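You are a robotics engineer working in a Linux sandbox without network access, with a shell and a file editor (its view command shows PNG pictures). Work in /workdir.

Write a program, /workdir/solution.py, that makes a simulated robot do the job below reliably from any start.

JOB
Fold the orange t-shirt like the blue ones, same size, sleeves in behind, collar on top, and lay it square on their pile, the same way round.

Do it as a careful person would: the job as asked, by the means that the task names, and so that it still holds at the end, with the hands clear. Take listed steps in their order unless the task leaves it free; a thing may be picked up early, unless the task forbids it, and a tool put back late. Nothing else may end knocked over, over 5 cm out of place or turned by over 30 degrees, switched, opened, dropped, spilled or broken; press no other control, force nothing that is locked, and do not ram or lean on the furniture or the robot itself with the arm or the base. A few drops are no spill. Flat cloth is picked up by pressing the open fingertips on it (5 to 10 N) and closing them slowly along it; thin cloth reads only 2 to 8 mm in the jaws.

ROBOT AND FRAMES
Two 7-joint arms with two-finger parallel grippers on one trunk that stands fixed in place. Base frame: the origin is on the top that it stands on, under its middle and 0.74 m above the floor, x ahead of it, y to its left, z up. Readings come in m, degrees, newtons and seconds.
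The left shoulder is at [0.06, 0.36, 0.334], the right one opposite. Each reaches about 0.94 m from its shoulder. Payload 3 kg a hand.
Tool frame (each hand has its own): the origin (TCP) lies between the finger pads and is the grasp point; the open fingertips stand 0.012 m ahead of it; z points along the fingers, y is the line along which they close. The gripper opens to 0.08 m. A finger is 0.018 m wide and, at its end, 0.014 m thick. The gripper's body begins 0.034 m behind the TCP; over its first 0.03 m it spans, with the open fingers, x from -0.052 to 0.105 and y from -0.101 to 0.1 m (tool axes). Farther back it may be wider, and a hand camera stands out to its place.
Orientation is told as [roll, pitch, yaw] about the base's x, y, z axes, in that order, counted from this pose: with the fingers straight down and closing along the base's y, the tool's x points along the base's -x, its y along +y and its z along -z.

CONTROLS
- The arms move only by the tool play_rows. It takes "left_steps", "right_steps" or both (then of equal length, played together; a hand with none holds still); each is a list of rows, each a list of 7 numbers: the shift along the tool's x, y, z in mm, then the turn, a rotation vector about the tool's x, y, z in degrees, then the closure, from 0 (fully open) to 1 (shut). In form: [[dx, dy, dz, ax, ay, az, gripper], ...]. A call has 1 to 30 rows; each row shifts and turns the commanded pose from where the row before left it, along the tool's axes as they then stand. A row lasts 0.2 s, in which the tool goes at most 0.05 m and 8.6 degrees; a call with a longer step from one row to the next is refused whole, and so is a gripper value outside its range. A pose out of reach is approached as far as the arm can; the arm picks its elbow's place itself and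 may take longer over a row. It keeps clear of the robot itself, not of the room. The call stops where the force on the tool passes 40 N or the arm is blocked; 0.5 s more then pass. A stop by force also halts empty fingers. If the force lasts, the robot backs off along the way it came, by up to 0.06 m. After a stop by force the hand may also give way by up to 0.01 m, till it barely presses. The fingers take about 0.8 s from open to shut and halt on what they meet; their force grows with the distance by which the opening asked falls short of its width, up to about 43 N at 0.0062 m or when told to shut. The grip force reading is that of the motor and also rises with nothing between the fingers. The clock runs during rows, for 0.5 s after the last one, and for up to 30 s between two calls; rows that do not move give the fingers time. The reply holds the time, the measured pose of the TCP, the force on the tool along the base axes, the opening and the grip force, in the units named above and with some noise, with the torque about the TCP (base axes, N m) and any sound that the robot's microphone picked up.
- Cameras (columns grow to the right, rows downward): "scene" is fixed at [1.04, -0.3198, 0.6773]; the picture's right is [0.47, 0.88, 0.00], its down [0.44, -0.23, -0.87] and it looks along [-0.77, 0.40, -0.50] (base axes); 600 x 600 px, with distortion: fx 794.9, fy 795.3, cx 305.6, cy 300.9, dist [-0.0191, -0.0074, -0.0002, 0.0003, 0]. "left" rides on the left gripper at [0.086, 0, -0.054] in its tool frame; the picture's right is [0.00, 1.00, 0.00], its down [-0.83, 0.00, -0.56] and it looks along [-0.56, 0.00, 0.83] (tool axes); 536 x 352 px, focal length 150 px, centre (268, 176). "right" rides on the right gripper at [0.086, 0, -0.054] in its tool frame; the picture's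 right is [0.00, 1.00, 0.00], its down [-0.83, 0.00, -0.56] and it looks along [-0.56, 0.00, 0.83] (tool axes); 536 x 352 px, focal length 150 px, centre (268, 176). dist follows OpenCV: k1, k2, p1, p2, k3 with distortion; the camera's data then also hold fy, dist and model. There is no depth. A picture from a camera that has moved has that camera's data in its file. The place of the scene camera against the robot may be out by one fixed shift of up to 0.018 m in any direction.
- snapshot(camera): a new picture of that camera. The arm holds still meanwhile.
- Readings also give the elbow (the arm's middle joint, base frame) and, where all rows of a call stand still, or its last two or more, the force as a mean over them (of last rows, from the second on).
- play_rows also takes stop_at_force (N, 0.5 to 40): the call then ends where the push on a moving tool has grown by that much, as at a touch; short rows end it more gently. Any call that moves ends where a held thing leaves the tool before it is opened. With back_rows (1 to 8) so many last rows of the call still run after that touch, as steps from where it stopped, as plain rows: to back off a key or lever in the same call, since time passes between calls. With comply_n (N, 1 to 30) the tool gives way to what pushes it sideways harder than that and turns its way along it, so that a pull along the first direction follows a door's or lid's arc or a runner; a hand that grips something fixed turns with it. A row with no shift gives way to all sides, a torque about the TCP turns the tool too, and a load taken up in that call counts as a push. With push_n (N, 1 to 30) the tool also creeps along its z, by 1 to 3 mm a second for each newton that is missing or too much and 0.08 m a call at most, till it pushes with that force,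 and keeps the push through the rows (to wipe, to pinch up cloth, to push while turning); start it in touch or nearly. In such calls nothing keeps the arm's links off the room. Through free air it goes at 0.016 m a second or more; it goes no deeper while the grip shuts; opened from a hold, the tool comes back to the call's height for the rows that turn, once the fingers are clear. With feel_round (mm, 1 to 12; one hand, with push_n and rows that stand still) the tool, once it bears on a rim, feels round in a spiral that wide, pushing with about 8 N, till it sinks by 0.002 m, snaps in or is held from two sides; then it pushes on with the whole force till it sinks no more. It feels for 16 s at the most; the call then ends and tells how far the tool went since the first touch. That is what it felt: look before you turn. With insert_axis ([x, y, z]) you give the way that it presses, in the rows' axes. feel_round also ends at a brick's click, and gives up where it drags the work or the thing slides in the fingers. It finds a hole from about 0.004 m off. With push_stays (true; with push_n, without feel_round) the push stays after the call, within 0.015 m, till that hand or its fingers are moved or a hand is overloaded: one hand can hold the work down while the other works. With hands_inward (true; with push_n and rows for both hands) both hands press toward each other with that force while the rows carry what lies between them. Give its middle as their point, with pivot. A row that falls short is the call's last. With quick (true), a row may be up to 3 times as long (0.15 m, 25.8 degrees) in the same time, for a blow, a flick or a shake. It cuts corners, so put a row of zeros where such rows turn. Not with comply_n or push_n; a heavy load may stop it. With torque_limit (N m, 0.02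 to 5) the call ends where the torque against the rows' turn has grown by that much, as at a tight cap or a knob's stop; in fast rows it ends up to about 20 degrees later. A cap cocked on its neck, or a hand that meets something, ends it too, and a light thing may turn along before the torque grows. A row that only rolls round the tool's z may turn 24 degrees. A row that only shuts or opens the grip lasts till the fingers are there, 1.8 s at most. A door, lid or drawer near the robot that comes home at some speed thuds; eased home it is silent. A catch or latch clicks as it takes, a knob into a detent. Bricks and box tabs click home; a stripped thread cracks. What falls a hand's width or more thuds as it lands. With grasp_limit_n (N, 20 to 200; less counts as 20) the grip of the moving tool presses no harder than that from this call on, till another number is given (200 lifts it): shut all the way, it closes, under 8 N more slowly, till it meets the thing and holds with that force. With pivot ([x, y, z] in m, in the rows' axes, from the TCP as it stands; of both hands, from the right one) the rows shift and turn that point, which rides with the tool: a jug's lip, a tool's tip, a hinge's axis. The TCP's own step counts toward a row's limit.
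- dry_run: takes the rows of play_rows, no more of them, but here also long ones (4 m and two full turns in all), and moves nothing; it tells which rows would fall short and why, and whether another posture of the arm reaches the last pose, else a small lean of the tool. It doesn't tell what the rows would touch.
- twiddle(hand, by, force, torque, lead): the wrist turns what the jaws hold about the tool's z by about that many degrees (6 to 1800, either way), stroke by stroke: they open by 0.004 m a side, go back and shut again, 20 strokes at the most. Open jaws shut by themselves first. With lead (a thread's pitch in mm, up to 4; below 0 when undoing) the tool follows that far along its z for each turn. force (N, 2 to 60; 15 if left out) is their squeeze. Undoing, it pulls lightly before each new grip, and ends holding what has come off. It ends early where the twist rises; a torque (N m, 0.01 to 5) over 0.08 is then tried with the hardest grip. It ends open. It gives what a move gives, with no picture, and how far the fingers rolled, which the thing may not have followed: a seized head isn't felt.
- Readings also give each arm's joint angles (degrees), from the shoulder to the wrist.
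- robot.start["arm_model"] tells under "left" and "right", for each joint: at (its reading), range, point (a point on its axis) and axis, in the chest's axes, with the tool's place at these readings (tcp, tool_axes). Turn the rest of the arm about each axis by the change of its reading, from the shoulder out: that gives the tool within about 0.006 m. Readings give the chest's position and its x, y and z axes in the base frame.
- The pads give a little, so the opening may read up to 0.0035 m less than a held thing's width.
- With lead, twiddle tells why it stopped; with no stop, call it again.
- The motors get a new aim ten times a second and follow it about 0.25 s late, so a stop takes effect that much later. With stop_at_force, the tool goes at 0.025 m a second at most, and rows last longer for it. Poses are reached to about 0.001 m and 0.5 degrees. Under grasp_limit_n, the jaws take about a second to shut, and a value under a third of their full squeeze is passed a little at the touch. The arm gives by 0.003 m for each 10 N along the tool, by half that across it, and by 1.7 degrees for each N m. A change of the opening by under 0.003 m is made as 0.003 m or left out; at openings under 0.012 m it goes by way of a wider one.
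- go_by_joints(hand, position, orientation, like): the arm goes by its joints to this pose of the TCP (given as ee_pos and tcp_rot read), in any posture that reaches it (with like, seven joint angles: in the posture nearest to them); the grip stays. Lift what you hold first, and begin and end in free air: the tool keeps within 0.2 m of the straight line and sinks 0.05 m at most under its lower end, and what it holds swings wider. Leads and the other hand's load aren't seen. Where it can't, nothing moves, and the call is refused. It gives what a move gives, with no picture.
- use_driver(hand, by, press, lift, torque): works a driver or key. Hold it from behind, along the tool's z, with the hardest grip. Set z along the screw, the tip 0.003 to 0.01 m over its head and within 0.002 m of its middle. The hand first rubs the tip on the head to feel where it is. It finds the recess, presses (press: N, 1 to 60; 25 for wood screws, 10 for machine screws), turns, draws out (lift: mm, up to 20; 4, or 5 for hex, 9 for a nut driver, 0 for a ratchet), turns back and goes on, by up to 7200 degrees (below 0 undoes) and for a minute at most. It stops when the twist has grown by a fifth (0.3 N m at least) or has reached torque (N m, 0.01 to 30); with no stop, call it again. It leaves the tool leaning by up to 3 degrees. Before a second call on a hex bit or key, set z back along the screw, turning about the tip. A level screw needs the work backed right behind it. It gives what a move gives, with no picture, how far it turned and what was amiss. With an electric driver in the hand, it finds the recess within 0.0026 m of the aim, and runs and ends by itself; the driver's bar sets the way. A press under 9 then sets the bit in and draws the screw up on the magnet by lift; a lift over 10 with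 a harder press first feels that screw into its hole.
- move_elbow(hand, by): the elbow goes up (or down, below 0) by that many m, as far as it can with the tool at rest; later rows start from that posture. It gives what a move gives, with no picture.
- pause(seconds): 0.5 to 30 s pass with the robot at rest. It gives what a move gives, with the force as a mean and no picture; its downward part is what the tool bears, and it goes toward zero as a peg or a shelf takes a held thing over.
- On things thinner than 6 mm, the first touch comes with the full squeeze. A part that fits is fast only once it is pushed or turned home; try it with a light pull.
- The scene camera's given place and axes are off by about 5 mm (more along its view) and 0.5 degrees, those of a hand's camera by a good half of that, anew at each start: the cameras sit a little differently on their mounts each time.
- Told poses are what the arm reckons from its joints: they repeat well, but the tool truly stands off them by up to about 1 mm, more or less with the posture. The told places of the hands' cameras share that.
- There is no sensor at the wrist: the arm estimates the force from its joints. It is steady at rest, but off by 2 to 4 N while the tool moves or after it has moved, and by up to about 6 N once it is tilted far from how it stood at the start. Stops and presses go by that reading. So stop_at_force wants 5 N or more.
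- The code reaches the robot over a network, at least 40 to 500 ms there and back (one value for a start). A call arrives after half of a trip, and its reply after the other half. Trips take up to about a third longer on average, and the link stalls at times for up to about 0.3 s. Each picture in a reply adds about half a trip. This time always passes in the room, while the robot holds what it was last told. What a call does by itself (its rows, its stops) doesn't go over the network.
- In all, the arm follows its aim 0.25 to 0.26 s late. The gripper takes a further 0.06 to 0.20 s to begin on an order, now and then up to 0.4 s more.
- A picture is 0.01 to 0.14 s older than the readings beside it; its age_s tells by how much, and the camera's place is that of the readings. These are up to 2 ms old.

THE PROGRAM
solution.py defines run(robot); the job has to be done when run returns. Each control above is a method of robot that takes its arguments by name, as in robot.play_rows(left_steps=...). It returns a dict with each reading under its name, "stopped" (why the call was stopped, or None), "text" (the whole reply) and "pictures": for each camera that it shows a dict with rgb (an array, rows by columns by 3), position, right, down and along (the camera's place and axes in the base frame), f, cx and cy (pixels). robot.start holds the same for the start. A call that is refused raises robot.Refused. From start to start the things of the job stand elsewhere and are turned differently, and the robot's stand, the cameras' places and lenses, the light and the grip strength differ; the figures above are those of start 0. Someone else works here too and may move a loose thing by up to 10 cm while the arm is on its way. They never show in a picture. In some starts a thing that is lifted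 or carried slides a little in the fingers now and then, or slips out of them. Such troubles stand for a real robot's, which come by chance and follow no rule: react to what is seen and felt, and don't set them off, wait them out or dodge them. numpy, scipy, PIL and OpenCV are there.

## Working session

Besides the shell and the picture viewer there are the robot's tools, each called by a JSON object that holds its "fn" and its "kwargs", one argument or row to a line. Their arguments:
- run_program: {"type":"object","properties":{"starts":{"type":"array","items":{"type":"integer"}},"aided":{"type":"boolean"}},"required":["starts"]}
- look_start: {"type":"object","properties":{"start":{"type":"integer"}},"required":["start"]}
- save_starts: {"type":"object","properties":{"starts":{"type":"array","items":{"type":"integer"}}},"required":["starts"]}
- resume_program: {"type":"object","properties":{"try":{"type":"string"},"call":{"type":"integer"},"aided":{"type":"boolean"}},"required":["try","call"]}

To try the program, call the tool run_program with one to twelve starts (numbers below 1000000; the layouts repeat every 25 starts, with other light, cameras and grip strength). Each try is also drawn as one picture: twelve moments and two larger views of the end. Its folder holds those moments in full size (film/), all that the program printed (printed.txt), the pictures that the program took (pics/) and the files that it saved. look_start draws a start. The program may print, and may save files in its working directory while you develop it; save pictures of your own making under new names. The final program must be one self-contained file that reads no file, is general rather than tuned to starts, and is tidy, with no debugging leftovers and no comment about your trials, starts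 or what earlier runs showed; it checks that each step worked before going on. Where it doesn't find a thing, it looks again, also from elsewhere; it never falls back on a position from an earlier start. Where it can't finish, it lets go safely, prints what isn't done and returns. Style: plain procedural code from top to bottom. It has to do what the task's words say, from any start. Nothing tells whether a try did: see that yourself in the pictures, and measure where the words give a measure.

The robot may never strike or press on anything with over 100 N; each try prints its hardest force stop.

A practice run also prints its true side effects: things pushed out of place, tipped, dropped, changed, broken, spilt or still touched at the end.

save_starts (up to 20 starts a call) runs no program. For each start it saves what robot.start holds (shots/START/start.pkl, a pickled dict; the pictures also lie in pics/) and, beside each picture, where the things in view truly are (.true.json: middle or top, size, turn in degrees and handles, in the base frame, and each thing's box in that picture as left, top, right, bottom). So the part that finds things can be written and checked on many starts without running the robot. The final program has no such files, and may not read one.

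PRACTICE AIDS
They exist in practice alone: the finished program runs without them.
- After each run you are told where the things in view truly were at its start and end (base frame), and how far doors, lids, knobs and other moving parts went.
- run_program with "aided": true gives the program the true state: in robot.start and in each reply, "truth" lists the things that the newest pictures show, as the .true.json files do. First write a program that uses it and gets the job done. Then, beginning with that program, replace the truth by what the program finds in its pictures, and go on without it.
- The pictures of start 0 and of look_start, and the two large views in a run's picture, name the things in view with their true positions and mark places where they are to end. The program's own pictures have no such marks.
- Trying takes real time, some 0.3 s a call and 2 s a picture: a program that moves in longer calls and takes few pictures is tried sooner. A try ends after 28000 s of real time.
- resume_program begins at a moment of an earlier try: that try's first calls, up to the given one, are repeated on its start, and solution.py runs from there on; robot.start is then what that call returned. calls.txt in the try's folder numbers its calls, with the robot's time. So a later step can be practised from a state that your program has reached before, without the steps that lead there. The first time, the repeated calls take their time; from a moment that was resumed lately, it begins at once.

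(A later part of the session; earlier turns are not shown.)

```bash
cd /workdir; cat src/p2_move.py src/p3_spread.py
```

```text
# ---------------------------------------------------------------- moving the arms
# A pose is [x, y, z, yaw, lean toward x, lean toward y, closure]; a stage holds a pose for one or both hands.

def on_table(along, across):
    """Base coordinates of a place along the table from the robot, and across it from the front edge."""
    return place(world["table"], np.stack([across, along], -1))


def closure(opening):
    return 1 - opening / 0.08


def axes(pose):
    lean = Rotation.from_rotvec([-pose[5], pose[4], 0], degrees=True)
    return (lean * Rotation.from_euler("z", pose[3], degrees=True)).as_matrix() @ DOWN


def take_measured_pose(hand):
    turn = Rotation.from_euler("xyz", world["reply"][hand + "_tcp_rot"], degrees=True)
    up = turn.apply([0, 0, 1])
    lean = unit(heading(up)) * np.degrees(np.arccos(min(up[2], 1.0)))
    yaw = heading((Rotation.from_rotvec([lean[1], -lean[0], 0], degrees=True) * turn).apply([1, 0, 0]))
    world[hand] = np.r_[world["reply"][hand + "_ee_pos"], wrap(yaw, world[hand][3]), lean, world[hand][6]]


def arm_line(hand, pose):
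    """Hand, flange, wrist and elbow of an arm that keeps its elbow up."""
    fingers = axes(pose)[:, 2]
    flange = pose[:3] - 0.207 * fingers - SHOULDER[hand]
    out = np.r_[unit(heading(flange)), 0]
    offset = out - (out @ fingers) * fingers
    wrist = flange - 0.088 * offset / np.linalg.norm(offset)
    span = np.linalg.norm(wrist)
    bend = np.arccos(np.clip((0.3266 ** 2 + span ** 2 - 0.3928 ** 2) / (2 * 0.3266 * span), -1, 1))
    tilt = np.arctan2(wrist @ out, wrist[2]) - bend
    elbow = 0.3266 * (np.sin(tilt) * out + [0, 0, np.cos(tilt)])
    return SHOULDER[hand] + np.array([flange + 0.03 * fingers, flange, wrist, elbow])


def behind(elbow):
    """How far the left elbow stands behind its shoulder, toward the wall."""
    return (elbow - SHOULDER["left"])[:2] @ unit(world["table"][2])


def room(hand, pose):
    """How far the arm is from being folded up or stretched, and the left elbow from the wall behind it."""
    wrist, elbow = arm_line(hand, pose)[2:]
    span = np.linalg.norm(wrist - SHOULDER[hand])
    return min(span - 0.25, 0.70 - span, 0.09 - behind(elbow) if hand == "left" else 1)


def between_arms(stage):
    """The least distance between the middle lines of both arms, less what the thick forearms need more."""
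    lines = [arm_line(hand, stage[hand]) for hand in HANDS]
    left, right = (np.vstack([line[:2], np.linspace(line[2], line[3], 9)]) for line in lines)
    more = np.r_[0, 0, np.full(9, FOREARM)]
    return np.min(np.linalg.norm(left[:, None] - right, axis=-1) - more[:, None] - more)


def lowest(pose, opening=0.055):
    """The lowest height of the TCP at which neither fingers nor hand bear on the table or the pile."""
    tips = [(x, y, 0.012) for x in (-0.009, 0.009) for y in np.linspace(-1, 1, 5) * (opening / 2 + 0.016)]
    parts = np.vstack([tips, UNDERSIDE]) @ axes(pose).T
    over_pile = off_pile(pose[:2] + parts[:, :2]) < 0.012 if "pile" in world else 0
    return np.max(PILE_TOP * over_pile - parts[:, 2]) + 0.0015


def reaching(hand, xy, z, yaw, grip=1, lean=(0, 0)):
    """The pose at this place, clear of the pile, that leans no more than the arm needs."""
    out = np.asarray(xy) - SHOULDER[hand][:2]
    way = unit(heading(out)) * (1 if np.linalg.norm(out) < 0.6 else -1)
    poses = [np.r_[xy, z, yaw, lean + more * way, grip] for more in range(0, 52, 2)]
    pose = next((pose for pose in poses if room(hand, pose) >= 0), max(poses, key=lambda pose: room(hand, pose)))
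    return changed(pose, z=max(z, lowest(pose) + 0.006))


def eased(stage):
    """The stage with the hands leaning no more than it takes to reach and to keep the arms apart."""
    start = {hand: reaching(hand, pose[:2], pose[2], pose[3], pose[6], pose[4:6]) for hand, pose in stage.items()}
    if len(stage) == 1 or between_arms(start) > APART:
        return start

    def leaning(leans):
        return {hand: np.r_[pose[:4], lean, pose[6]] for hand, lean in zip(HANDS, leans.reshape(2, 2)) for pose in [start[hand]]}

    def faults(leans):
        poses = leaning(leans)
        lacking = [APART + 0.003 - between_arms(poses)] + [-room(hand, pose) for hand, pose in poses.items()]
        lacking += [lowest(pose) + 0.003 - pose[2] for pose in poses.values()]
        return np.r_[(leans - np.r_[stage["left"][4:6], stage["right"][4:6]]) / 30, 300 * np.maximum(lacking, 0)]

    poses = leaning(optimize.least_squares(faults, np.r_[start["left"][4:6], start["right"][4:6]], x_scale=10, max_nfev=25).x)
    return {hand: changed(pose, z=max(pose[2], lowest(pose) + 0.002)) for hand, pose in poses.items()}


def changed(pose, xy=None, z=None, grip=None, turn=0):
    return np.r_[pose[:2] if xy is None else xy, pose[2] if z is None else z, pose[3] + turn, pose[4:6],
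                 pose[6] if grip is None else grip]


def as_rows(path):
    steps = {}
    for hand in path[0]:
        poses = [world[hand]] + [stage[hand] for stage in path]
        steps[hand + "_steps"] = [
            np.r_[1000 * axes(old).T @ (new - old)[:3], Rotation.from_matrix(axes(old).T @ axes(new)).as_rotvec(degrees=True),
                  np.clip(new[6], 0, 1)].tolist() for old, new in zip(poses, poses[1:])]
    return steps


def divide(stages, step):
    """The stages cut into rows."""
    now = {hand: world[hand] for hand in HANDS if any(hand in stage for stage in stages)}
    path = []
    for stage in stages:
        change = {hand: stage.get(hand, now[hand]) - now[hand] for hand in now}
        count = max(max(np.linalg.norm(c[:3]) / step, (abs(c[3]) + np.linalg.norm(c[4:6])) / 8.41) for c in change.values())
        count = max(1, int(np.ceil(count)))
        path += [{hand: now[hand] + change[hand] * (k + 1) / count for hand in now} for k in range(count)]
        now = path[-1]
    return path


def in_reach(stages):
    path = divide(stages, 0.2)
    path = path[(len(path) - 1) % 2::2] if len(path) > 30 else path
    try:
        text = world["robot"].dry_run(**as_rows(path[:30]))["text"]
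    except world["robot"].Refused:
        return False
    log("dry", text[:230])  # DEBUG
    return "fall short" not in text


def safe_rows(path):
    """How many of these rows may be played in one go: only a few while the left elbow is near the wall.

    An elbow that has swung toward the wall is first raised back over its arm.
    """
    if "left" not in path[0]:
        return len(path)
    back = np.array([behind(arm_line("left", stage["left"])[3]) for stage in [world] + path])
    near = np.flatnonzero(back > 0.04)
    if not len(near) or near[0] > 3:
        return near[0] - 1 if len(near) else len(path)
    if behind(world["reply"]["left_elbow"]) > max(0.1, back[0] + 0.02):
        world["reply"] = world["robot"].move_elbow(hand="left", by=0.2)
        log("ELBOW", world["reply"]["left_elbow"], world["reply"]["left_joint angles"])  # DEBUG
    count = int((0.18 - behind(world["reply"]["left_elbow"])) / 0.03)
    return min(len(path), max(count, int(back[1] < back[0] + 0.002)))


def move(stages, step=0.045):
    """Go through the stages in straight lines, as nearly as the arms can; tell whether the last was reached."""
    path, shortfalls = divide(stages, step), 0
    while path:
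        count = safe_rows(path[:30])
        if count == 0:
            log("ABORT for elbow")  # DEBUG
            return False
        reply = world["reply"] = world["robot"].play_rows(**as_rows(path[:count]))
        world.update(path[count - 1])
        log("move t", reply["clock"], *[(h[0], reply[h + "_ee_pos"], np.round(world[h][3:6]).tolist(), reply[h + "_wrist_force"], reply[h + "_opening"]) for h in path[0]], "elb %.2f/%.2f" % (reply["left_elbow"][1] - reply["left_elbow"][0], 0.3 + 1.414 * behind(arm_line("left", world["left"])[3])), "j", *[np.round(reply[h + "_joint angles"]).astype(int)[[0, 1, 2, 6]].tolist() for h in HANDS], "ap %.3f" % between_arms(world), [l for l in reply["text"].split("\n") if not l.startswith(("left_", "right_", "chest", "clock", "left joints", "right joints", "hardest", "stops so"))])  # DEBUG
        astray = max(np.linalg.norm(reply[hand + "_ee_pos"] - world[hand][:3]) for hand in path[0])
        if reply["stopped"] or "out of reach" in reply["text"] or astray > 0.012:
            for hand in path[0]:
                take_measured_pose(hand)
            misses = [max(np.linalg.norm((stage[hand] - world[hand])[:3]) for hand in stage) for stage in path[:count]]
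            path, shortfalls = divide(path[np.argmin(misses) + 1:], 0.048), shortfalls + 1
            only_short = "out of reach" in reply["text"] and "leant" not in reply["text"]
            if not only_short or shortfalls > 8 or min(misses) > (0.028 if path else 0.012):
                log("ABORT")  # DEBUG
                return False
        else:
            path = path[count:]
    return True


def rise(height=0.12):
    low = [hand for hand in HANDS if world[hand][2] < height]
    if low:
        move([{hand: raised(hand, world[hand], height) for hand in low}])


def photo(hand):
    picture = dict(world["robot"].snapshot(camera=hand)["pictures"][hand])
    picture["opening"] = world["reply"][hand + "_opening"]
    world["n"] = world.get("n", 0) + 1  # DEBUG
    pickle.dump({"pic": picture, "table": world["table"], "pile": world.get("pile")}, open("v%03d_%s_%s.pkl" % (world["n"], hand, world.get("tag", "")), "wb"))  # DEBUG
    log("photo", world["n"], hand, world.get("tag", ""))  # DEBUG
    return picture


def scene(tag):  # DEBUG
    world["n"] = world.get("n", 0) + 1  # DEBUG
    pickle.dump({"pic": dict(world["robot"].snapshot(camera="scene")["pictures"]["scene"])}, open("v%03d_scene_%s.pkl" % (world["n"], tag), "wb"))  # DEBUG
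# DEBUG
# DEBUG
def step_aside(hand):
    """Take the hand out of the other's way and view, by its joints where its shoulder has become twisted."""
    along, across, turn, mirror = (0.84, 0.22, 225, -1) if hand == "left" else (0.2, -0.38, 45, 1)
    pose = np.r_[on_table(along, across), 0.33, world["table"][2] - turn, 0, 0, 0]
    if np.linalg.norm((pose - world[hand])[:3]) > 0.01:
        move([{hand: pose}])
    if twisted(hand):
        shoulder = mirror * heading(pose[:2] - SHOULDER[hand][:2])
        try:
            world["reply"] = world["robot"].go_by_joints(
                hand=hand, position=pose[:3].tolist(), orientation=[0, 0, pose[3]],
                like=[shoulder, 25, 0, 90, 0, 65, shoulder - mirror * pose[3]])
            take_measured_pose(hand)
        except world["robot"].Refused:
            log("REFUSED")  # DEBUG
        log("UNWIND", hand, world["reply"]["clock"], world["reply"][hand + "_joint angles"], world["reply"]["stopped"])  # DEBUG


def twisted(hand):
    return abs(world["reply"][hand + "_joint angles"][2]) > 55


def look(hand, xy, height):
    """A picture from this height straight above xy, or from as near to that as the arm gets."""
    other = "left" if hand == "right" else "right"
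    rise()
    step_aside(other)
    if twisted(hand):
        step_aside(hand)
    yaw = world["table"][2] - (0 if hand == "right" else 225)
    for share in np.linspace(0, 1, 11):
        spot = xy + share * (on_table(0.3, 0.15) - xy)
        pose = np.r_[spot + 0.062 * unit(yaw), height - 0.08, yaw, 20 * unit(yaw), 0]
        if room(hand, pose) >= 0 and between_arms({hand: pose, other: world[other]}) > APART:
            break
    move([{hand: pose}])
    return photo(hand)


def look_at_pile():
    """Find the pile anew; tell whether it was found."""
    spots = [world["pile"]["frame"][:2]] if "pile" in world else []
    for spot in spots + [on_table(along, 0.25) for along in (0.55, 0.7, 0.4)]:
        for _ in range(2):
            picture = look("left", spot, 0.4)
            pile = find_pile(picture)
            covered = pile and any(pile[side] < world.get("pile", pile)[side] - 0.015 for side in ("length", "width"))
            if pile and not covered and np.linalg.norm(pile["frame"][:2] - spot) < 0.08:
                world["pile"] = pile
                log("pile", pile["frame"], pile["length"], pile["width"])  # DEBUG
                return True
            rgb, seen = redraw(picture, PILE_TOP)
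            blue = largest(is_blue(rgb) & seen)
            if area(blue) < 0.003:
                break
            spot = GRID[blue].mean(0)
    return False


def look_at_shirt(spot, height=0.5, thickness=0.004):
    """The shirt seen whole from above: first from over spot, then from elsewhere; None if it is not found."""
    for spot in [spot] + [on_table(along, 0.22) for along in (0.3, 0.5, 0.15)]:
        for _ in range(2):
            picture = look("right", spot, height)
            if pile_has_moved(picture, 0.035):
                log("PILE MOVED")  # DEBUG
                look_at_pile()
            shirt = find_shirt(picture, surface(GRID) + thickness)
            if shirt is None:
                break
            if shirt["whole"]:
                return shirt
            spot, height = GRID[shirt["mask"]].mean(0), 0.53
    return None


# ---------------------------------------------------------------- touching the cloth

def touch_poses(hand, spots, yaw, opening, leans=(0, 10, -10, 20), turns=(0, 20, -20), tilt=(0, 0)):
    """The poses, best first, in which both fingertips would bear on the table or both on top of the pile."""
    found = []
    for (rank, xy), turn, lean in itertools.product(enumerate(spots), turns, leans):
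        pose = np.r_[xy, 0, yaw + turn, lean * unit(yaw + turn) + tilt, closure(opening)]
        pose[2] = lowest(pose, opening)
        on_top = off_pile(xy + np.outer([1, -1], unit(yaw + turn + 90)) * (opening / 2 + 0.007)).max() < -0.008
        gaping = pose[2] - PILE_TOP * on_top > 0.017 + 0.0008 * np.linalg.norm(tilt)
        if gaping or local(world["table"], xy)[0] < 0.008 or np.linalg.norm(xy) < 0.08:
            continue
        if min(room(hand, pose), room(hand, changed(pose, z=pose[2] + 0.04))) > -0.004:
            found.append((rank + abs(turn) / 15 + abs(lean) / 12, pose))
    return [pose for _, pose in sorted(found, key=lambda entry: entry[0])]


def raised(hand, pose, z):
    return reaching(hand, pose[:2], z, pose[3], pose[6], pose[4:6])


def come_over(options):
    """Bring the hands over the first of their touch poses that the arms can reach together, and give these."""
    pairs = sorted(itertools.product(*(enumerate(poses) for poses in options.values())), key=lambda pair: sum(k for k, _ in pair))
    pairs = (dict(zip(options, (pose for _, pose in pair))) for pair in pairs[:2000])
    pairs = list(itertools.islice((pair for pair in pairs if len(pair) == 1 or between_arms(pair) > APART), 12))
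    if not pairs:
        return None
    rise()
    for hand in HANDS:
        if hand not in options or twisted(hand):
            step_aside(hand)
    high = eased({hand: changed(pose, z=0.17) for hand, pose in pairs[0].items()})
    for hand in HANDS[::-1]:
        if hand in high:
            move([{hand: high[hand]}])
    for low in pairs:
        over = eased({hand: changed(pose, z=pose[2] + 0.09) for hand, pose in low.items()})
        if in_reach([over, low]):
            return low if move([over]) else None
    return None


def press(low, force, thickness):
    """Sink in small steps till each hand bears on the cloth with this force or is at its lowest."""
    move([{hand: changed(pose, z=pose[2] + thickness + above) for hand, pose in low.items()} for above in (0.035, 0.02, 0.01)])
    free = {hand: world["reply"][hand + "_wrist_force"][2] for hand in low}
    left_to_go = {hand: world["reply"][hand + "_ee_pos"][2] - pose[2] for hand, pose in low.items()}
    sink = {hand: left_to_go[hand] - thickness for hand in low}
    while sink:
        move([{hand: changed(world[hand], z=world[hand][2] - by) for hand, by in sink.items()}], step=0.005)
        left_to_go = {hand: left_to_go[hand] - by for hand, by in sink.items()}
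        sink = {hand: min(0.002, rest) for hand, rest in left_to_go.items()
                if rest > 0.0005 and world["reply"][hand + "_wrist_force"][2] - free[hand] < force}
        if world["reply"]["stopped"]:
            sink = {hand: by for hand, by in sink.items() if hand + " hand" not in world["reply"]["text"]}


def holding(hands):
    return all(world["reply"][hand + "_opening"] > 0.0009 for hand in hands)


def let_go(opening=0.05):
    shut = [hand for hand in HANDS if world[hand][6] > closure(opening)]
    if shut:
        move([{hand: changed(world[hand], grip=closure(opening)) for hand in shut}])


def still_there(shirt, low):
    """Whether the hands over their spots see the cloth as it was seen before."""
    for hand, pose in low.items():
        rgb, seen = redraw(photo(hand), surface(GRID) + 0.006)
        near = seen & (np.linalg.norm(GRID - pose[:2], axis=-1) < 0.045)
        now, before = is_orange(rgb) & near, shirt["mask"] & near
        log("still there", hand, float((now & before).sum() / max(1, (now | before).sum())))  # DEBUG
        if (now & before).sum() < 0.5 * (now | before).sum():
            return False
    return True


def pinch(low, force=4.0, thickness=0.003):
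    """Pick up the cloth under the hands; a hand that gets none tries once more, harder. Tell whether all hold it."""
    for _ in range(2):
        press(low, force, thickness)
        for _ in range(3):
            if move([{hand: changed(world[hand], grip=1) for hand in low}]):
                break
            move([{hand: changed(world[hand], z=world[hand][2] + 0.001, grip=closure(0.03)) for hand in low}])
        low = {hand: changed(pose, z=pose[2] - 0.001) for hand, pose in low.items()
               if not holding([hand]) or world["reply"][hand + "_opening"] > 0.025}
        if not low:
            return True
        force += 3
        log("MISSED", *low)  # DEBUG
    let_go()
    return False


def slide(low, stages, thickness):
    """Press the open hands on the cloth and push it through the stages, at the height where they bear on it."""
    press(low, 3.0, thickness)
    move([{hand: changed(pose, z=world[hand][2]) for hand, pose in stage.items()} for stage in stages], step=0.02)


def both(middle, along, gap, z, splay=(0, 0), tilt=0):
    """A stage with the shut hands gap apart round middle; along is the heading from the right to the left."""
    way, lean = unit(along), tilt * unit(along - 90)
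    return eased({"left": np.r_[middle + gap / 2 * way, z, along - 180, lean + splay[0] * way, 1],
                  "right": np.r_[middle - gap / 2 * way, z, along, lean - splay[1] * way, 1]})


def grasp_frame():
    """The frame between the hands, with the left one on its right, their distance and their outward leans."""
    line = (world["left"] - world["right"])[:2]
    splay = world["left"][4:6] @ unit(heading(line)), -world["right"][4:6] @ unit(heading(line))
    return np.r_[(world["left"] + world["right"])[:2] / 2, heading(line) + 90], np.linalg.norm(line), splay


def carry(frame, gap, way, splay=(0, 0), step=0.035, tilt=0):
    """Take both hands along a way of points (a, z) on the axis of a frame, the left hand on the frame's right."""
    points = np.vstack([along_path(way, step - 0.001), way[-1]])[1:]
    return move([both(place(frame, (a, 0)), frame[2] - 90, gap, z, splay, tilt) for a, z in points])
# ---------------------------------------------------------------- spreading the shirt

def free_lane(reach, across):
    """How far along the table a thing may lie that reaches so far toward the pile at these places across it."""
    along = np.arange(0.1, 0.33 + reach, 0.005)
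    blocked = off_pile(on_table(*np.meshgrid(along, across))).min(0) <= 0
    return along[np.argmax(blocked)] - reach if blocked.any() else 0.33


def hands_for(first, second):
    """The two places as (right hand's, left hand's), so that the arms don't cross."""
    return (first, second) if (second - first) @ unit(95) > 0 else (second, first)


def choose_corners(shirt, flat, last):
    """Pairs of corners to lift the shirt by, best first, each with its kind of hold; last is the hold before."""
    rim, across = outline(shirt["mask"]), world["table"][2]
    choices = []
    if flat is not None:
        ab = local(flat, rim)
        hem = {side: rim[np.argmax(side * ab[:, 1] - ab[:, 0])] for side in (1, -1)}
        facing = flat[2] if shirt["print"] is not None else flat[2] + 180
        if abs(wrap(facing - across)) < 45:
            side = 1 if abs(wrap(flat[2] - across)) < 90 else -1
            choices.append((3, hem[side], rim[np.argmax(side * ab[:, 1] + 0.6 * ab[:, 0])], "side"))
        choices.append((2, hem[1], hem[-1], "hem"))
    for first, second in itertools.combinations(corners(shirt["mask"]), 2):
        just_held = np.sum(local(world["table"], [first, second])[:, 0] < 0.1) if last == "tips" else 0
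        score = hem_score(shirt, first, second) - 0.3 * (just_held > 0)
        if score > (0.5 if last else 0.66) and area(shirt["mask"]) > (0.04 if last else 0.05):
            choices.append((1 + score, first, second, "hem"))
        choices.append((np.linalg.norm(second - first) - 0.2 * (just_held > 1), first, second, "tips"))
    choices.sort(key=lambda choice: -choice[0])
    log("choices", *[np.r_[c[0], c[1], c[2]] for c in choices[:3]])  # DEBUG
    return [(*hands_for(first, second), hold) for _, first, second, hold in choices if np.linalg.norm(second - first) > 0.2]


def corner_poses(shirt, right, left, inset):
    options = {}
    for hand, corner, other in (("left", left, right), ("right", right, left)):
        spots = [pinch_spot(shirt["mask"], corner, other, inset + more) for more in (0, 0.01, 0.02)]
        spots = [spot + np.clip(0.01 - local(world["table"], spot)[0], 0, 0.03) * unit(world["table"][2]) for spot in spots]
        options[hand] = touch_poses(hand, spots, wrap(heading(left - right), 95) - 180 * (hand == "left"), 0.055,
                                    (0, 10, -10, 20, -20, 30, -30), (0, 20, -20, 40, -40))
    return options


def push_into_the_open(shirt):
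    """Slide the shirt toward the place where both hands get at it best."""
    depth = depth_in(shirt["mask"]) - 1 * (off_pile(GRID) < 0.06)
    spot = GRID[np.unravel_index(np.argmax(depth), depth.shape)]
    shift = on_table(free_lane(0.18, (0.05, 0.15, 0.25)), 0.17) - GRID[shirt["mask"]].mean(0)
    shift *= min(1, 0.12 / np.linalg.norm(shift))
    low = come_over({"right": touch_poses("right", [spot], 90, 0.06, (0,))})
    if low:
        slide(low, [{"right": changed(low["right"], spot + shift)}], 0.016)


def stretch(middle, along, gap, z):
    """Draw the hands apart till the cloth between them is just taut; give their distance."""
    def pull():
        return (np.array(world["reply"]["right_wrist_force"]) - world["reply"]["left_wrist_force"])[:2] @ unit(along)

    slack = np.clip(pull(), -2, 2)
    while gap < 0.5 and holding(HANDS):
        gap += 0.016
        if not move([both(middle, along, gap, z)]):
            break
        log("pull", gap, pull() - slack)  # DEBUG
        if pull() - slack > 6:
            return gap - 0.008
    return gap


def lay_out(hold):
    """Lift what the hands hold, pull it taut and trail it across the table to the front edge.

    Held by two tips, the shirt only needs to show its lower end, which is laid beside the pile.
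    """
    across = world["table"][2]
    grasp, gap, _ = grasp_frame()
    middle, gap, high = on_table(0.27, 0.2), max(0.2, gap - 0.005), 0.5
    rise(0.13)
    swing = np.linspace(np.r_[grasp[:2], wrap(grasp[2], 185), 0.13], np.r_[middle, across, high], 7)
    move([both(point[:2], point[2] - 90, gap, point[3]) for point in swing[1:]])
    gap = stretch(middle, across - 90, gap, high)
    scene("hang")  # DEBUG
    if hold == "tips" and gap < 0.36:
        lane = max(free_lane(0.21, (0.1, 0.15, 0.2, 0.25)), gap / 2 + 0.02)
        way = [(0.31, 0.47), (0.28, 0.4), (0.15, 0.27), (0.05, 0.19), (0.075, 0.13), (0.07, 0.07)]
    else:
        lane = max(free_lane(0.26, (0.3, 0.35, 0.4)), 0.295, gap / 2 + 0.13)
        way = [(0.48, 0.455), (0.445, 0.4), (0.255, 0.215), (0.036, 0.021)]
    frame = np.r_[on_table(lane, 0), across]
    log("lane", float(lane), hold, gap)  # DEBUG
    start = np.linspace(np.r_[middle, high], np.r_[place(frame, (way[0][0], 0)), way[0][1]], 9)
    move([both(point[:2], across - 90, gap, point[2]) for point in start[1:]])
    scene("start")  # DEBUG
    carry(frame, gap, way)
    let_go()


def put_down():
    """Let go of the shirt; if it still hangs high, one hand first trails it down beside the pile."""
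    high = [hand for hand in HANDS if world[hand][6] > 0.9 and holding([hand]) and world[hand][2] > 0.11]
    if high:
        hand, other = HANDS[::-1] if "right" in high else HANDS
        move([{other: changed(world[other], grip=0)}])
        step_aside(other)
        lane = free_lane(0.15, (0.1, 0.2, 0.3))
        way = [(world[hand][:2], max(0.3, world[hand][2])), (on_table(0.3, 0.2), 0.55)]
        way += [(on_table(lane, across), z) for across, z in ((0.33, 0.47), (0.3, 0.4), (0.17, 0.27), (0.08, 0.18), (0.1, 0.07))]
        move([{hand: reaching(hand, xy, z, world[hand][3])} for xy, z in way])
    let_go(0.04)


def shake_out():
    """Lift the shirt by its collar end, so that its folds fall open, and put it down on the table."""
    world["tag"] = "shake"  # DEBUG
    shirt = look_at_shirt(on_table(0.29, 0.23), thickness=0.01)
    if shirt is None:
        return
    frame = bounds(shirt["mask"], world["collar"])[0]
    neck = span(shirt["mask"], frame, 0, 0, 0.3)[1]
    spots = [place(frame, (neck - inset, 0)) for inset in (0.01, 0.02, 0.035, 0.05, 0.08)]
    for hand, yaw in (("right", 110), ("left", -70)):
        low = come_over({hand: touch_poses(hand, spots, wrap(2 * frame[2], 2 * yaw) / 2, 0.04)})
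        log("shake", low)  # DEBUG
        if low and pinch(low, 4.0, 0.008):
            rise(0.2)
            put_down()
            return


def roughness(shirt, frame):
    """How far the shirt's body is from lying flat, by its wrinkles, hem width and length: up to 1 is good."""
    mask, ab = shirt["mask"], local(frame, GRID)
    body = (np.abs(ab - [0.145, 0]) < [0.105, 0.13]).all(-1) & (depth_in(mask) > 0.016) & (off_pile(GRID) > 0.05)
    hem, length = sum(side_at(mask, frame, 0.04, side) for side in (1, -1)), np.ptp(span(mask, frame, 0, -0.1, 0.5))
    log("rough", float(shirt["wrinkles"][body].mean()), float(hem), float(length))  # DEBUG
    return max(shirt["wrinkles"][body].mean() / 0.019, 1 + max(0.29 - hem, 0.39 - length) / 0.05)


def spread():
    """Lay the shirt flat on its front with the hem at the table's edge; give what is seen and its frame."""
    last, inset, pushed, rough_lays = None, 0.021, False, 0
    for _ in range(20):
        world["tag"] = "spread"  # DEBUG
        shirt = look_at_shirt(on_table(0.29, 0.23))
        if shirt is None:
            return None
        frame, agreed = fit_flat(shirt["mask"])
        log("shirt", area(shirt["mask"]), shirt["print"], frame, float(agreed))  # DEBUG
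        flat = frame if agreed > 0.8 else None
        face_down = shirt["print"] is None and abs(wrap(frame[2] - world["table"][2])) < 20
        if face_down and agreed > 0.74 and area(shirt["mask"]) > 0.102:
            near, near_agreed = fit_flat(shirt["mask"], [frame[2]], (-1,))
            log("near half", near, float(near_agreed))  # DEBUG
            world["collar"] = near[2]
            if near_agreed > 0.88 and roughness(shirt, near) < 1 + 0.1 * rough_lays:
                return dict(shirt, frame=near)
            rough_lays += 1
            if rough_lays % 2 == 0:
                shake_out()
                last = None
                continue
        if world.get("lays", 0) >= LAYS: return None  # DEBUG
        for right, left, hold in choose_corners(shirt, flat, last)[:5 if pushed else 1]:
            low = come_over(corner_poses(shirt, right, left, inset))
            log("spots", right, left, hold, low)  # DEBUG
            if low:
                break
        else:
            push_into_the_open(shirt)
            pushed = True
            continue
        world["tag"] = "raw_hover"  # DEBUG
        if not still_there(shirt, low):
            continue
        if pinch(low):
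            lay_out(hold)
            last, inset, pushed = hold, 0.021, False
            world["lays"] = world.get("lays", 0) + 1  # DEBUG
        else:
            inset += 0.01
    return None
```

```bash
cd /workdir; cat src/p4_fold.py src/p9_run.py src/build.sh
```

```text
# ---------------------------------------------------------------- folding

def sleeve_spots(mask, frame, side):
    """Places to pinch the end of a sleeve, best first."""
    rim = local(frame, outline(mask))
    tip, spots = np.max(side * rim[rim[:, 0] > 0.18, 1]), []
    for inset, share in sorted(itertools.product((0.02, 0.035, 0.05, 0.065), (0.5, 0.25, 0.8)), key=lambda p: p[0] + abs(p[1] - 0.5) / 9):
        b = side * (tip - inset)
        spots.append((np.interp(share, (0, 1), span(mask, frame, b, 0.23, 0.42)), b))
    log("sleeve", side, float(tip), np.array(spots[0]))  # DEBUG
    return [place(frame, spot) for spot in spots if np.isfinite(spot).all()]


def hem_spots(mask, frame, side):
    """Places to pinch a corner of the hem, best first."""
    spots = []
    for inset in (0.013, 0.023, 0.033):
        b = side * (side_at(mask, frame, 0.035, side) - inset)
        spots.append((span(mask, frame, b - side * 0.015, -0.04, 0.1)[0] + 0.025, b))
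    return [place(frame, spot) for spot in spots if np.isfinite(spot).all()]


def fold_beside(hand, frame, side):
    """How far from the shirt's middle this hand sees the fold of what it holds."""
    rgb, seen = redraw(photo(hand), 0.022)
    ab = local(frame, GRID[ndimage.binary_opening(is_orange(rgb) & seen, iterations=2)])
    beside = np.abs(ab[:, 0] - local(frame, world[hand][:2])[0]) < 0.03
    return np.max(side * ab[beside, 1], initial=0)


def side_poses(hand, spots, frame):
    return touch_poses(hand, spots, frame[2] - 180 * (hand == "left"), 0.04, turns=(0, 20, -20, -45, -70, -90))


def turn_over(spots, lines, frame, side):
    """Pinch at each hand's spots and turn that cloth onto the back, till its fold lies at b = side * that hand's line."""
    yaws = {"left": frame[2] - 180, "right": frame[2]}
    low = come_over({hand: side_poses(hand, spots[hand], frame) for hand in spots})
    log("side", side, lines, low)  # DEBUG
    if low is None or not pinch(low):
        return False
    inward = -side * unit(frame[2] - 90)
    radius = {hand: max(0.02, side * local(frame, pose[:2])[1] - lines[hand] - SIDE_SHORT) for hand, pose in low.items()}
    move([{hand: reaching(hand, pose[:2] + radius[hand] * (1 - np.cos(np.pi * share)) * inward,
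                          pose[2] + share * (0.045 - pose[2]) + 0.7 * radius[hand] * np.sin(np.pi * share),
                          pose[3] + share * (yaws[hand] - pose[3]))
           for hand, pose in low.items()} for share in np.linspace(0.1, 1, 10)])
    for hand in low:
        world["tag"] = "raw_fold"  # DEBUG
        more = min(1.5 * (fold_beside(hand, frame, side) - lines[hand]), 0.06 + side * local(frame, world[hand][:2])[1])
        log("more", hand, float(more), local(frame, world[hand][:2]))  # DEBUG
        if more > 0.012:
            move([{hand: reaching(hand, world[hand][:2] + more * inward, 0.045, yaws[hand])}], step=0.02)
    move([{hand: reaching(hand, world[hand][:2], 0.024, yaws[hand]) for hand in low}])
    held = holding(low)
    let_go(0.04)
    return held


def draw_to(frame, goal):
    """Slide the shirt with both hands on a folded side till its frame lies at goal."""
    def arrived(pose):
        return changed(pose, place(goal, local(frame, pose[:2])), turn=goal[2] - frame[2])

    options, b = {}, 0.04 if local(frame, goal[:2])[1] > 0.02 else -0.035
    for hand, places, yaw in (("left", (0.26, 0.28, 0.24), frame[2] - 180), ("right", (0.065, 0.05), frame[2])):
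        poses = touch_poses(hand, [place(frame, (a, b)) for a in places], yaw, 0.04, (0, 10, -10, 20, -20), (0,))
        options[hand] = [pose for pose in poses if min(room(hand, p) for p in np.linspace(pose, arrived(pose), 7)) >= 0]
    low = come_over(options)
    log("draw", low)  # DEBUG
    if low:
        slide(low, [{hand: arrived(pose) for hand, pose in low.items()}], 0.008)


def fold_near_side(shirt):
    """Fold the side toward the robot's middle with both hands, then draw the shirt in so that its far side lies open."""
    mask, frame, line = shirt["mask"], shirt["frame"], world["pile"]["width"] / 2 - 0.002
    spots = {"left": sleeve_spots(mask, frame, -1), "right": hem_spots(mask, frame, -1)}
    if not turn_over(spots, {"left": line, "right": line - 0.017}, frame, -1):
        return None
    world["tag"] = "first"  # DEBUG
    look_at_shirt(place(frame, (0.21, 0)), 0.45)  # DEBUG
    lane = np.clip(free_lane(0.25, np.arange(0.02, 0.4, 0.04)), 0.165, 0.19)
    goal = np.r_[on_table(lane, 0.025), world["table"][2]]
    for _ in range(3):
        draw_to(frame, goal)
        world["tag"] = "near"  # DEBUG
        shirt = look_at_shirt(place(goal, (0.21, 0)), 0.45)
        if shirt is None:
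            return None
        frame, agreed = fit_flat(shirt["mask"], [goal[2]], (1,))
        edge = np.array([side_at(shirt["mask"], frame, a, -1) for a in (0.04, 0.12, 0.2, 0.28)])
        off = local(goal, place(frame, [(0, 0), (0.33, 0)])) - [(0, 0), (0.33, 0)]
        log("near edge", edge, frame, float(agreed), "lane", float(lane), "off", off)  # DEBUG
        if np.abs(off[:, 0]).max() < 0.02 and np.abs(off[:, 1]).max() < 0.03:
            break
    return dict(shirt, frame=frame) if agreed > 0.75 and np.all(np.abs(edge - line + np.linspace(0.018, 0.005, 4)) < 0.024) else None


def fold_far_side(shirt):
    """Fold the other side with both hands; where the left can't get at the sleeve, the right does it in two goes."""
    frame, width = shirt["frame"], world["pile"]["width"]
    near = [np.mean([side_at(shirt["mask"], frame, a, -1) for a in places]) for places in ((0.04, 0.08), (0.24, 0.3))]
    lines = np.clip(width - np.array([0.028, 0.002]) - near, width / 2 - np.array([0.025, 0.014]), width / 2 + np.array([-0.005, 0.01]))
    hem, sleeve = zip((hem_spots, sleeve_spots), lines)
    in_one = side_poses("left", sleeve_spots(shirt["mask"], frame, 1), frame)
    for go in [{"left": sleeve, "right": hem}] if in_one else [{"right": hem}, {"right": sleeve}]:
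        spots = {hand: find(shirt["mask"], frame, 1) for hand, (find, _) in go.items()}
        if not turn_over(spots, {hand: line for hand, (_, line) in go.items()}, frame, 1):
            return None
        world["tag"] = "strip"  # DEBUG
        shirt = look_at_shirt(place(frame, (0.21, 0)), 0.45, 0.008)
        if shirt is None:
            return None
    log("edges", np.array([[side_at(shirt["mask"], frame, a, s) for a in (0.04, 0.12, 0.2, 0.28, 0.36)] for s in (-1, 1)]))  # DEBUG
    return squared(shirt, frame[2], 0.41, 0.05)


def squared(shirt, toward, length, leeway):
    """The shirt with the frame of its middle, if it is a rectangle of the pile's width and this length; else None."""
    frame, long, wide = box(shirt["mask"], toward)
    out = beyond(frame, long, wide, outline(shirt["mask"]))
    log("box", frame, long, wide, "out", out.max(), "in", out.min(), np.array(bounds(shirt["mask"], frame[2])[1:]))  # DEBUG
    if abs(long - length) > leeway or abs(wide - world["pile"]["width"]) > 0.035 or out.max() > 0.03:
        return None
    world["collar"] = frame[2]
    return dict(shirt, frame=frame)


def end_poses(shirt, inset, opening):
    """Touch poses for both hands, level with each other, on the corners at the end away from the collar."""
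    mask, frame = shirt["mask"], shirt["frame"]
    end = np.nanmax([span(mask, frame, b, -0.26, 0)[0] for b in (-0.055, 0, 0.055)])
    sides = np.array([side * side_at(mask, frame, end + 0.03, side) for side in (1, -1)])
    spots = np.c_[[end + inset] * 2, sides.mean() + np.array([1, -1]) * max(0.067, np.ptp(sides) / 2 - 0.022)]
    spots[:, 0] += max(0, 0.01 - local(world["table"], place(frame, spots))[:, 0].min())
    yaw = wrap(2 * (frame[2] - 90), 90) / 2
    spots = sorted(place(frame, spots), key=lambda spot: -spot @ unit(yaw))
    leans, tilt = (-6, -3, -9, 0, -12, -15, 6, -18), -2.5 * unit(frame[2])
    return {hand: touch_poses(hand, [spot, spot - 0.008 * unit(way)], way, opening, leans, (0,), tilt)
            for hand, spot, way in zip(HANDS, spots, (yaw - 180, yaw))}


def move_out(strip):
    """Slide the strip away from the robot's stand, to where both hands can work beside each other."""
    goal = np.r_[on_table(np.clip(free_lane(0.12, np.arange(0.02, 0.46, 0.04)), 0.2, 0.235), 0.025), world["table"][2]]
    for _ in range(2):
        frame = np.r_[place(strip["frame"], (-LENGTH / 2, 0)), strip["frame"][2]]
        log("out", local(goal, frame[:2]), frame[2])  # DEBUG
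        if local(goal, frame[:2])[1] > -0.02:
            break
        draw_to(frame, goal)
        world["tag"] = "out"  # DEBUG
        strip = look_at_shirt(place(goal, (0.21, 0)), 0.45, 0.008)
        strip = strip and squared(strip, goal[2], 0.41, 0.05)
        if strip is None:
            break
    return strip


def under_hands(frame, height):
    """The cloth below the two holding hands, each side of the frame's axis as the hand on that side sees it."""
    b = local(frame, GRID)[..., 1]
    halves = [is_orange(rgb) & seen & (np.abs(b - side * 0.085) <= 0.085)
              for hand, side in zip(HANDS, (1, -1)) for rgb, seen in [redraw(photo(hand), height)]]
    return ndimage.binary_opening(halves[0] | halves[1], iterations=2)


def fold_in_half(strip):
    """Lift the hem, look where that has drawn the collar, and lay the hem just short of it, with a square crease."""
    low = come_over(end_poses(strip, 0.003, 0.05))
    log("half", low)  # DEBUG
    if low is None or not pinch(low, 8.0, 0.004):
        return None
    hem, gap, splay = grasp_frame()
    carry(hem, gap, [(0, 0.02), (-0.025, 0.1), (-0.06, 0.2)], splay)
    world["tag"] = "up"  # DEBUG
    lying = under_hands(hem, 0.008)
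    if not holding(HANDS) or area(lying) < 0.02:
        carry(hem, gap, [(-0.06, 0.2), (0.05, 0.06)], splay)
        return None
    top = follow_collar(strip, lying)
    log("top", local(hem, top[:2]), top[2] - hem[2])  # DEBUG
    carry(top, gap, [(local(top, hem[:2])[0] - 0.06, 0.2), (-0.22, 0.185), (-0.09, 0.1)], splay, 0.03)
    world["tag"] = "loop"  # DEBUG
    loop = under_hands(top, 0.02)
    crease = np.nan_to_num([span(loop, top, b, -0.32, -0.1)[0] for b in (0.06, -0.06)], nan=-0.235)
    end = np.clip(-0.03 - 2 * (world["pile"]["length"] + 0.013 + crease.mean()), -0.075, -0.025)
    skew = np.clip(np.degrees(1.1 * (crease[1] - crease[0]) / gap), -8, 8)
    log("crease", crease, float(end), float(skew) / 1000)  # DEBUG
    move([both(place(top, (end, 0)), top[2] - 90 + skew, gap, z, splay) for z in (0.055, 0.035)], step=0.02)
    let_go(0.04)
    world["tag"] = "packet"  # DEBUG
    packet = look_at_shirt(place(top, (-0.11, 0)), 0.38, 0.015)
    if packet: log("final crease", np.array([span(packet["mask"], top, b, -0.32, -0.1)[0] for b in (0.06, -0.06)]))  # DEBUG
    return packet and squared(packet, top[2], world["pile"]["length"] - 0.025, 0.025)


def turn_round(packet):
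    """Turn the packet on the table till its folded end lies away from the front edge."""
    lanes = np.arange(0.23, 0.155, -0.005)
    lane = next((lane for lane in lanes if off_pile(on_table(lane, 0.15)) > 0.155), lanes[-1])
    goal = np.r_[on_table(lane, 0.15), world["table"][2] - 182]
    for _ in range(3):
        turn = 1.03 * (goal[2] - packet["frame"][2])
        low = come_over({"right": touch_poses("right", [packet["frame"][:2]], 120 - turn / 2, 0.08, (0,))})
        if low is None:
            return None
        slide(low, [{"right": changed(low["right"], goal[:2], turn=by)} for by in (0, turn)], 0.016)
        world["collar"] = goal[2]
        world["tag"] = "turned"  # DEBUG
        packet = look_at_shirt(goal[:2], 0.38, 0.015)
        packet = packet and squared(packet, goal[2], world["pile"]["length"] - 0.025, 0.025)
        if packet is None or abs(packet["frame"][2] - goal[2]) < 10:
            return packet
    return None


def lay_on_pile(packet):
    """Lift the packet by its folded end and trail it over the pile from the collar end, so that it turns face up."""
    world["tag"] = "pile"  # DEBUG
    if not look_at_pile():
        return None
    low = come_over(end_poses(packet, 0.007, 0.06))
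    log("stack", low)  # DEBUG
    if low is None or not pinch(low, 6.0, 0.008):
        return None
    fold, gap, splay = grasp_frame()
    gap += 0.004
    carry(fold, gap, [(0, 0.02), (0, 0.08), (-0.04, 0.17), (-0.06, 0.28)], splay, 0.045)
    pile = world["pile"]["frame"].copy()
    pile[2] = world["collar"] = wrap(pile[2], world["table"][2])
    start, goal = np.r_[grasp_frame()[0], 0], np.r_[place(pile, (-0.04, 0)), pile[2], TILT]
    if holding(HANDS) and move([both(frame[:2], frame[2] - 90, gap, 0.32, splay, frame[3]) for frame in np.linspace(start, goal, 9)]):
        for reach in np.arange(0.13, 0.075, -0.01):
            way = np.array([(-0.04, 0.275), (reach - 0.005, 0.255), (reach, 0.225), (min(reach - 0.01, 0.095), 0.18),
                            (-0.045, 0.055), (-0.08, 0.03)]) + [0, PILE_TOP]
            if in_reach([both(place(pile, (a, 0)), pile[2] - 90, gap, z, splay, TILT) for a, z in way[1:4]]):
                break
        log("reach", float(reach))  # DEBUG
        carry(pile, gap, way, splay, tilt=TILT)
    put_down()
    return packet if lies_neatly() else None


def lies_neatly():
    """Whether the shirt lies square on the pile and has its size, with the print up and in the middle."""
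    pile = world["pile"]
    world["tag"] = "end"  # DEBUG
    picture = look("left", pile["frame"][:2], 0.4)
    shirt = find_shirt(picture, PILE_TOP + 0.008)
    if shirt is None or shirt["print"] is None or pile_has_moved(picture, 0.02):
        return False
    rim, size = outline(shirt["mask"]), np.array([pile["length"], pile["width"]])
    ab = local(pile["frame"], rim)
    proud = np.r_[ab.max(0), -ab.min(0)] - np.tile(size, 2) / 2
    frame, length, width = box(shirt["mask"], pile["frame"][2])
    log("END proud", proud, "box", local(pile["frame"], frame[:2]), frame[2] - pile["frame"][2], length, width, "out", beyond(frame, length, width, rim).max(), "print", local(frame, shirt["print"]))  # DEBUG
    return (proud.max() < 0.018 and proud.min() > -0.02 and np.abs([length, width] - size).max() < 0.021
            and beyond(frame, length, width, rim).max() < 0.014 and abs(local(frame, shirt["print"])[1]) < 0.018)


def look_at_table():
    """Find the table's front edge, first from where the hands are, then from above it; tell whether it was found."""
    for hand, lift in (("left", 0), ("right", 0), ("right", 0.08), ("right", 0.08)):
        if lift:
            move([{hand: changed(world[hand], z=world[hand][2] + lift)}])
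        rough = find_table(photo(hand))
        if rough is not None:
            world["table"] = rough
            fine = find_table(look("right", on_table(0.29, 0.23), 0.5))
            world["table"] = rough if fine is None else fine
            log("table", rough, world["table"])  # DEBUG
            return True
    return False


def fold_and_stack():
    """One go at the whole job; give what is left undone, or None."""
    shirt = spread()
    if shirt is None:
        return "the orange shirt could not be spread out"
    for step, undone in ((fold_near_side, "its first side is not folded in"),
                         (fold_far_side, "its second side is not folded in"),
                         (move_out, "it is not folded in half"),
                         (fold_in_half, "it is not folded in half"),
                         (turn_round, "it is folded, but not on the pile"),
                         (lay_on_pile, "it does not lie neatly on the pile")):
        log("STEP", step.__name__, world["reply"]["clock"])  # DEBUG
        shirt = step(shirt)
        if shirt is None:
            return undone
    return None


def run(robot):
    world.clear()
    world.update(robot=robot, reply=robot.start, collar=0.0)
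    world["table"] = np.r_[0.388 * unit(-45), 135]  # DEBUG
    for hand, yaw in zip(HANDS, (-90, 90)):
        world[hand] = np.r_[0, 0, 0, yaw, 0, 0, 0]
        take_measured_pose(hand)
    if not (look_at_table() and look_at_pile()):
        print("Not done: the table or the pile of blue shirts was not found.")
        return
    for attempt in range(ATTEMPTS):
        if attempt:
            shake_out()
        undone = fold_and_stack()
        put_down()
        log("RESULT", undone, world["reply"]["clock"])  # DEBUG
        if attempt < FORCE: continue  # DEBUG
        if undone is None:
            break
    rise()
    print(f"Not done: {undone}." if undone else "The shirt lies folded on the pile.")


LAYS = 99
TILT = 30
SIDE_SHORT = 0.012
ATTEMPTS = 2
FORCE = 1
#!/bin/bash
cd /workdir/src; cat p0_head.py p1_see.py p2_move.py p3_spread.py $(ls p4*.py p5*.py 2>/dev/null) ${1:-p9_run.py} > ../solution.py; python3 -m py_compile ../solution.py && wc -l ../solution.py
```

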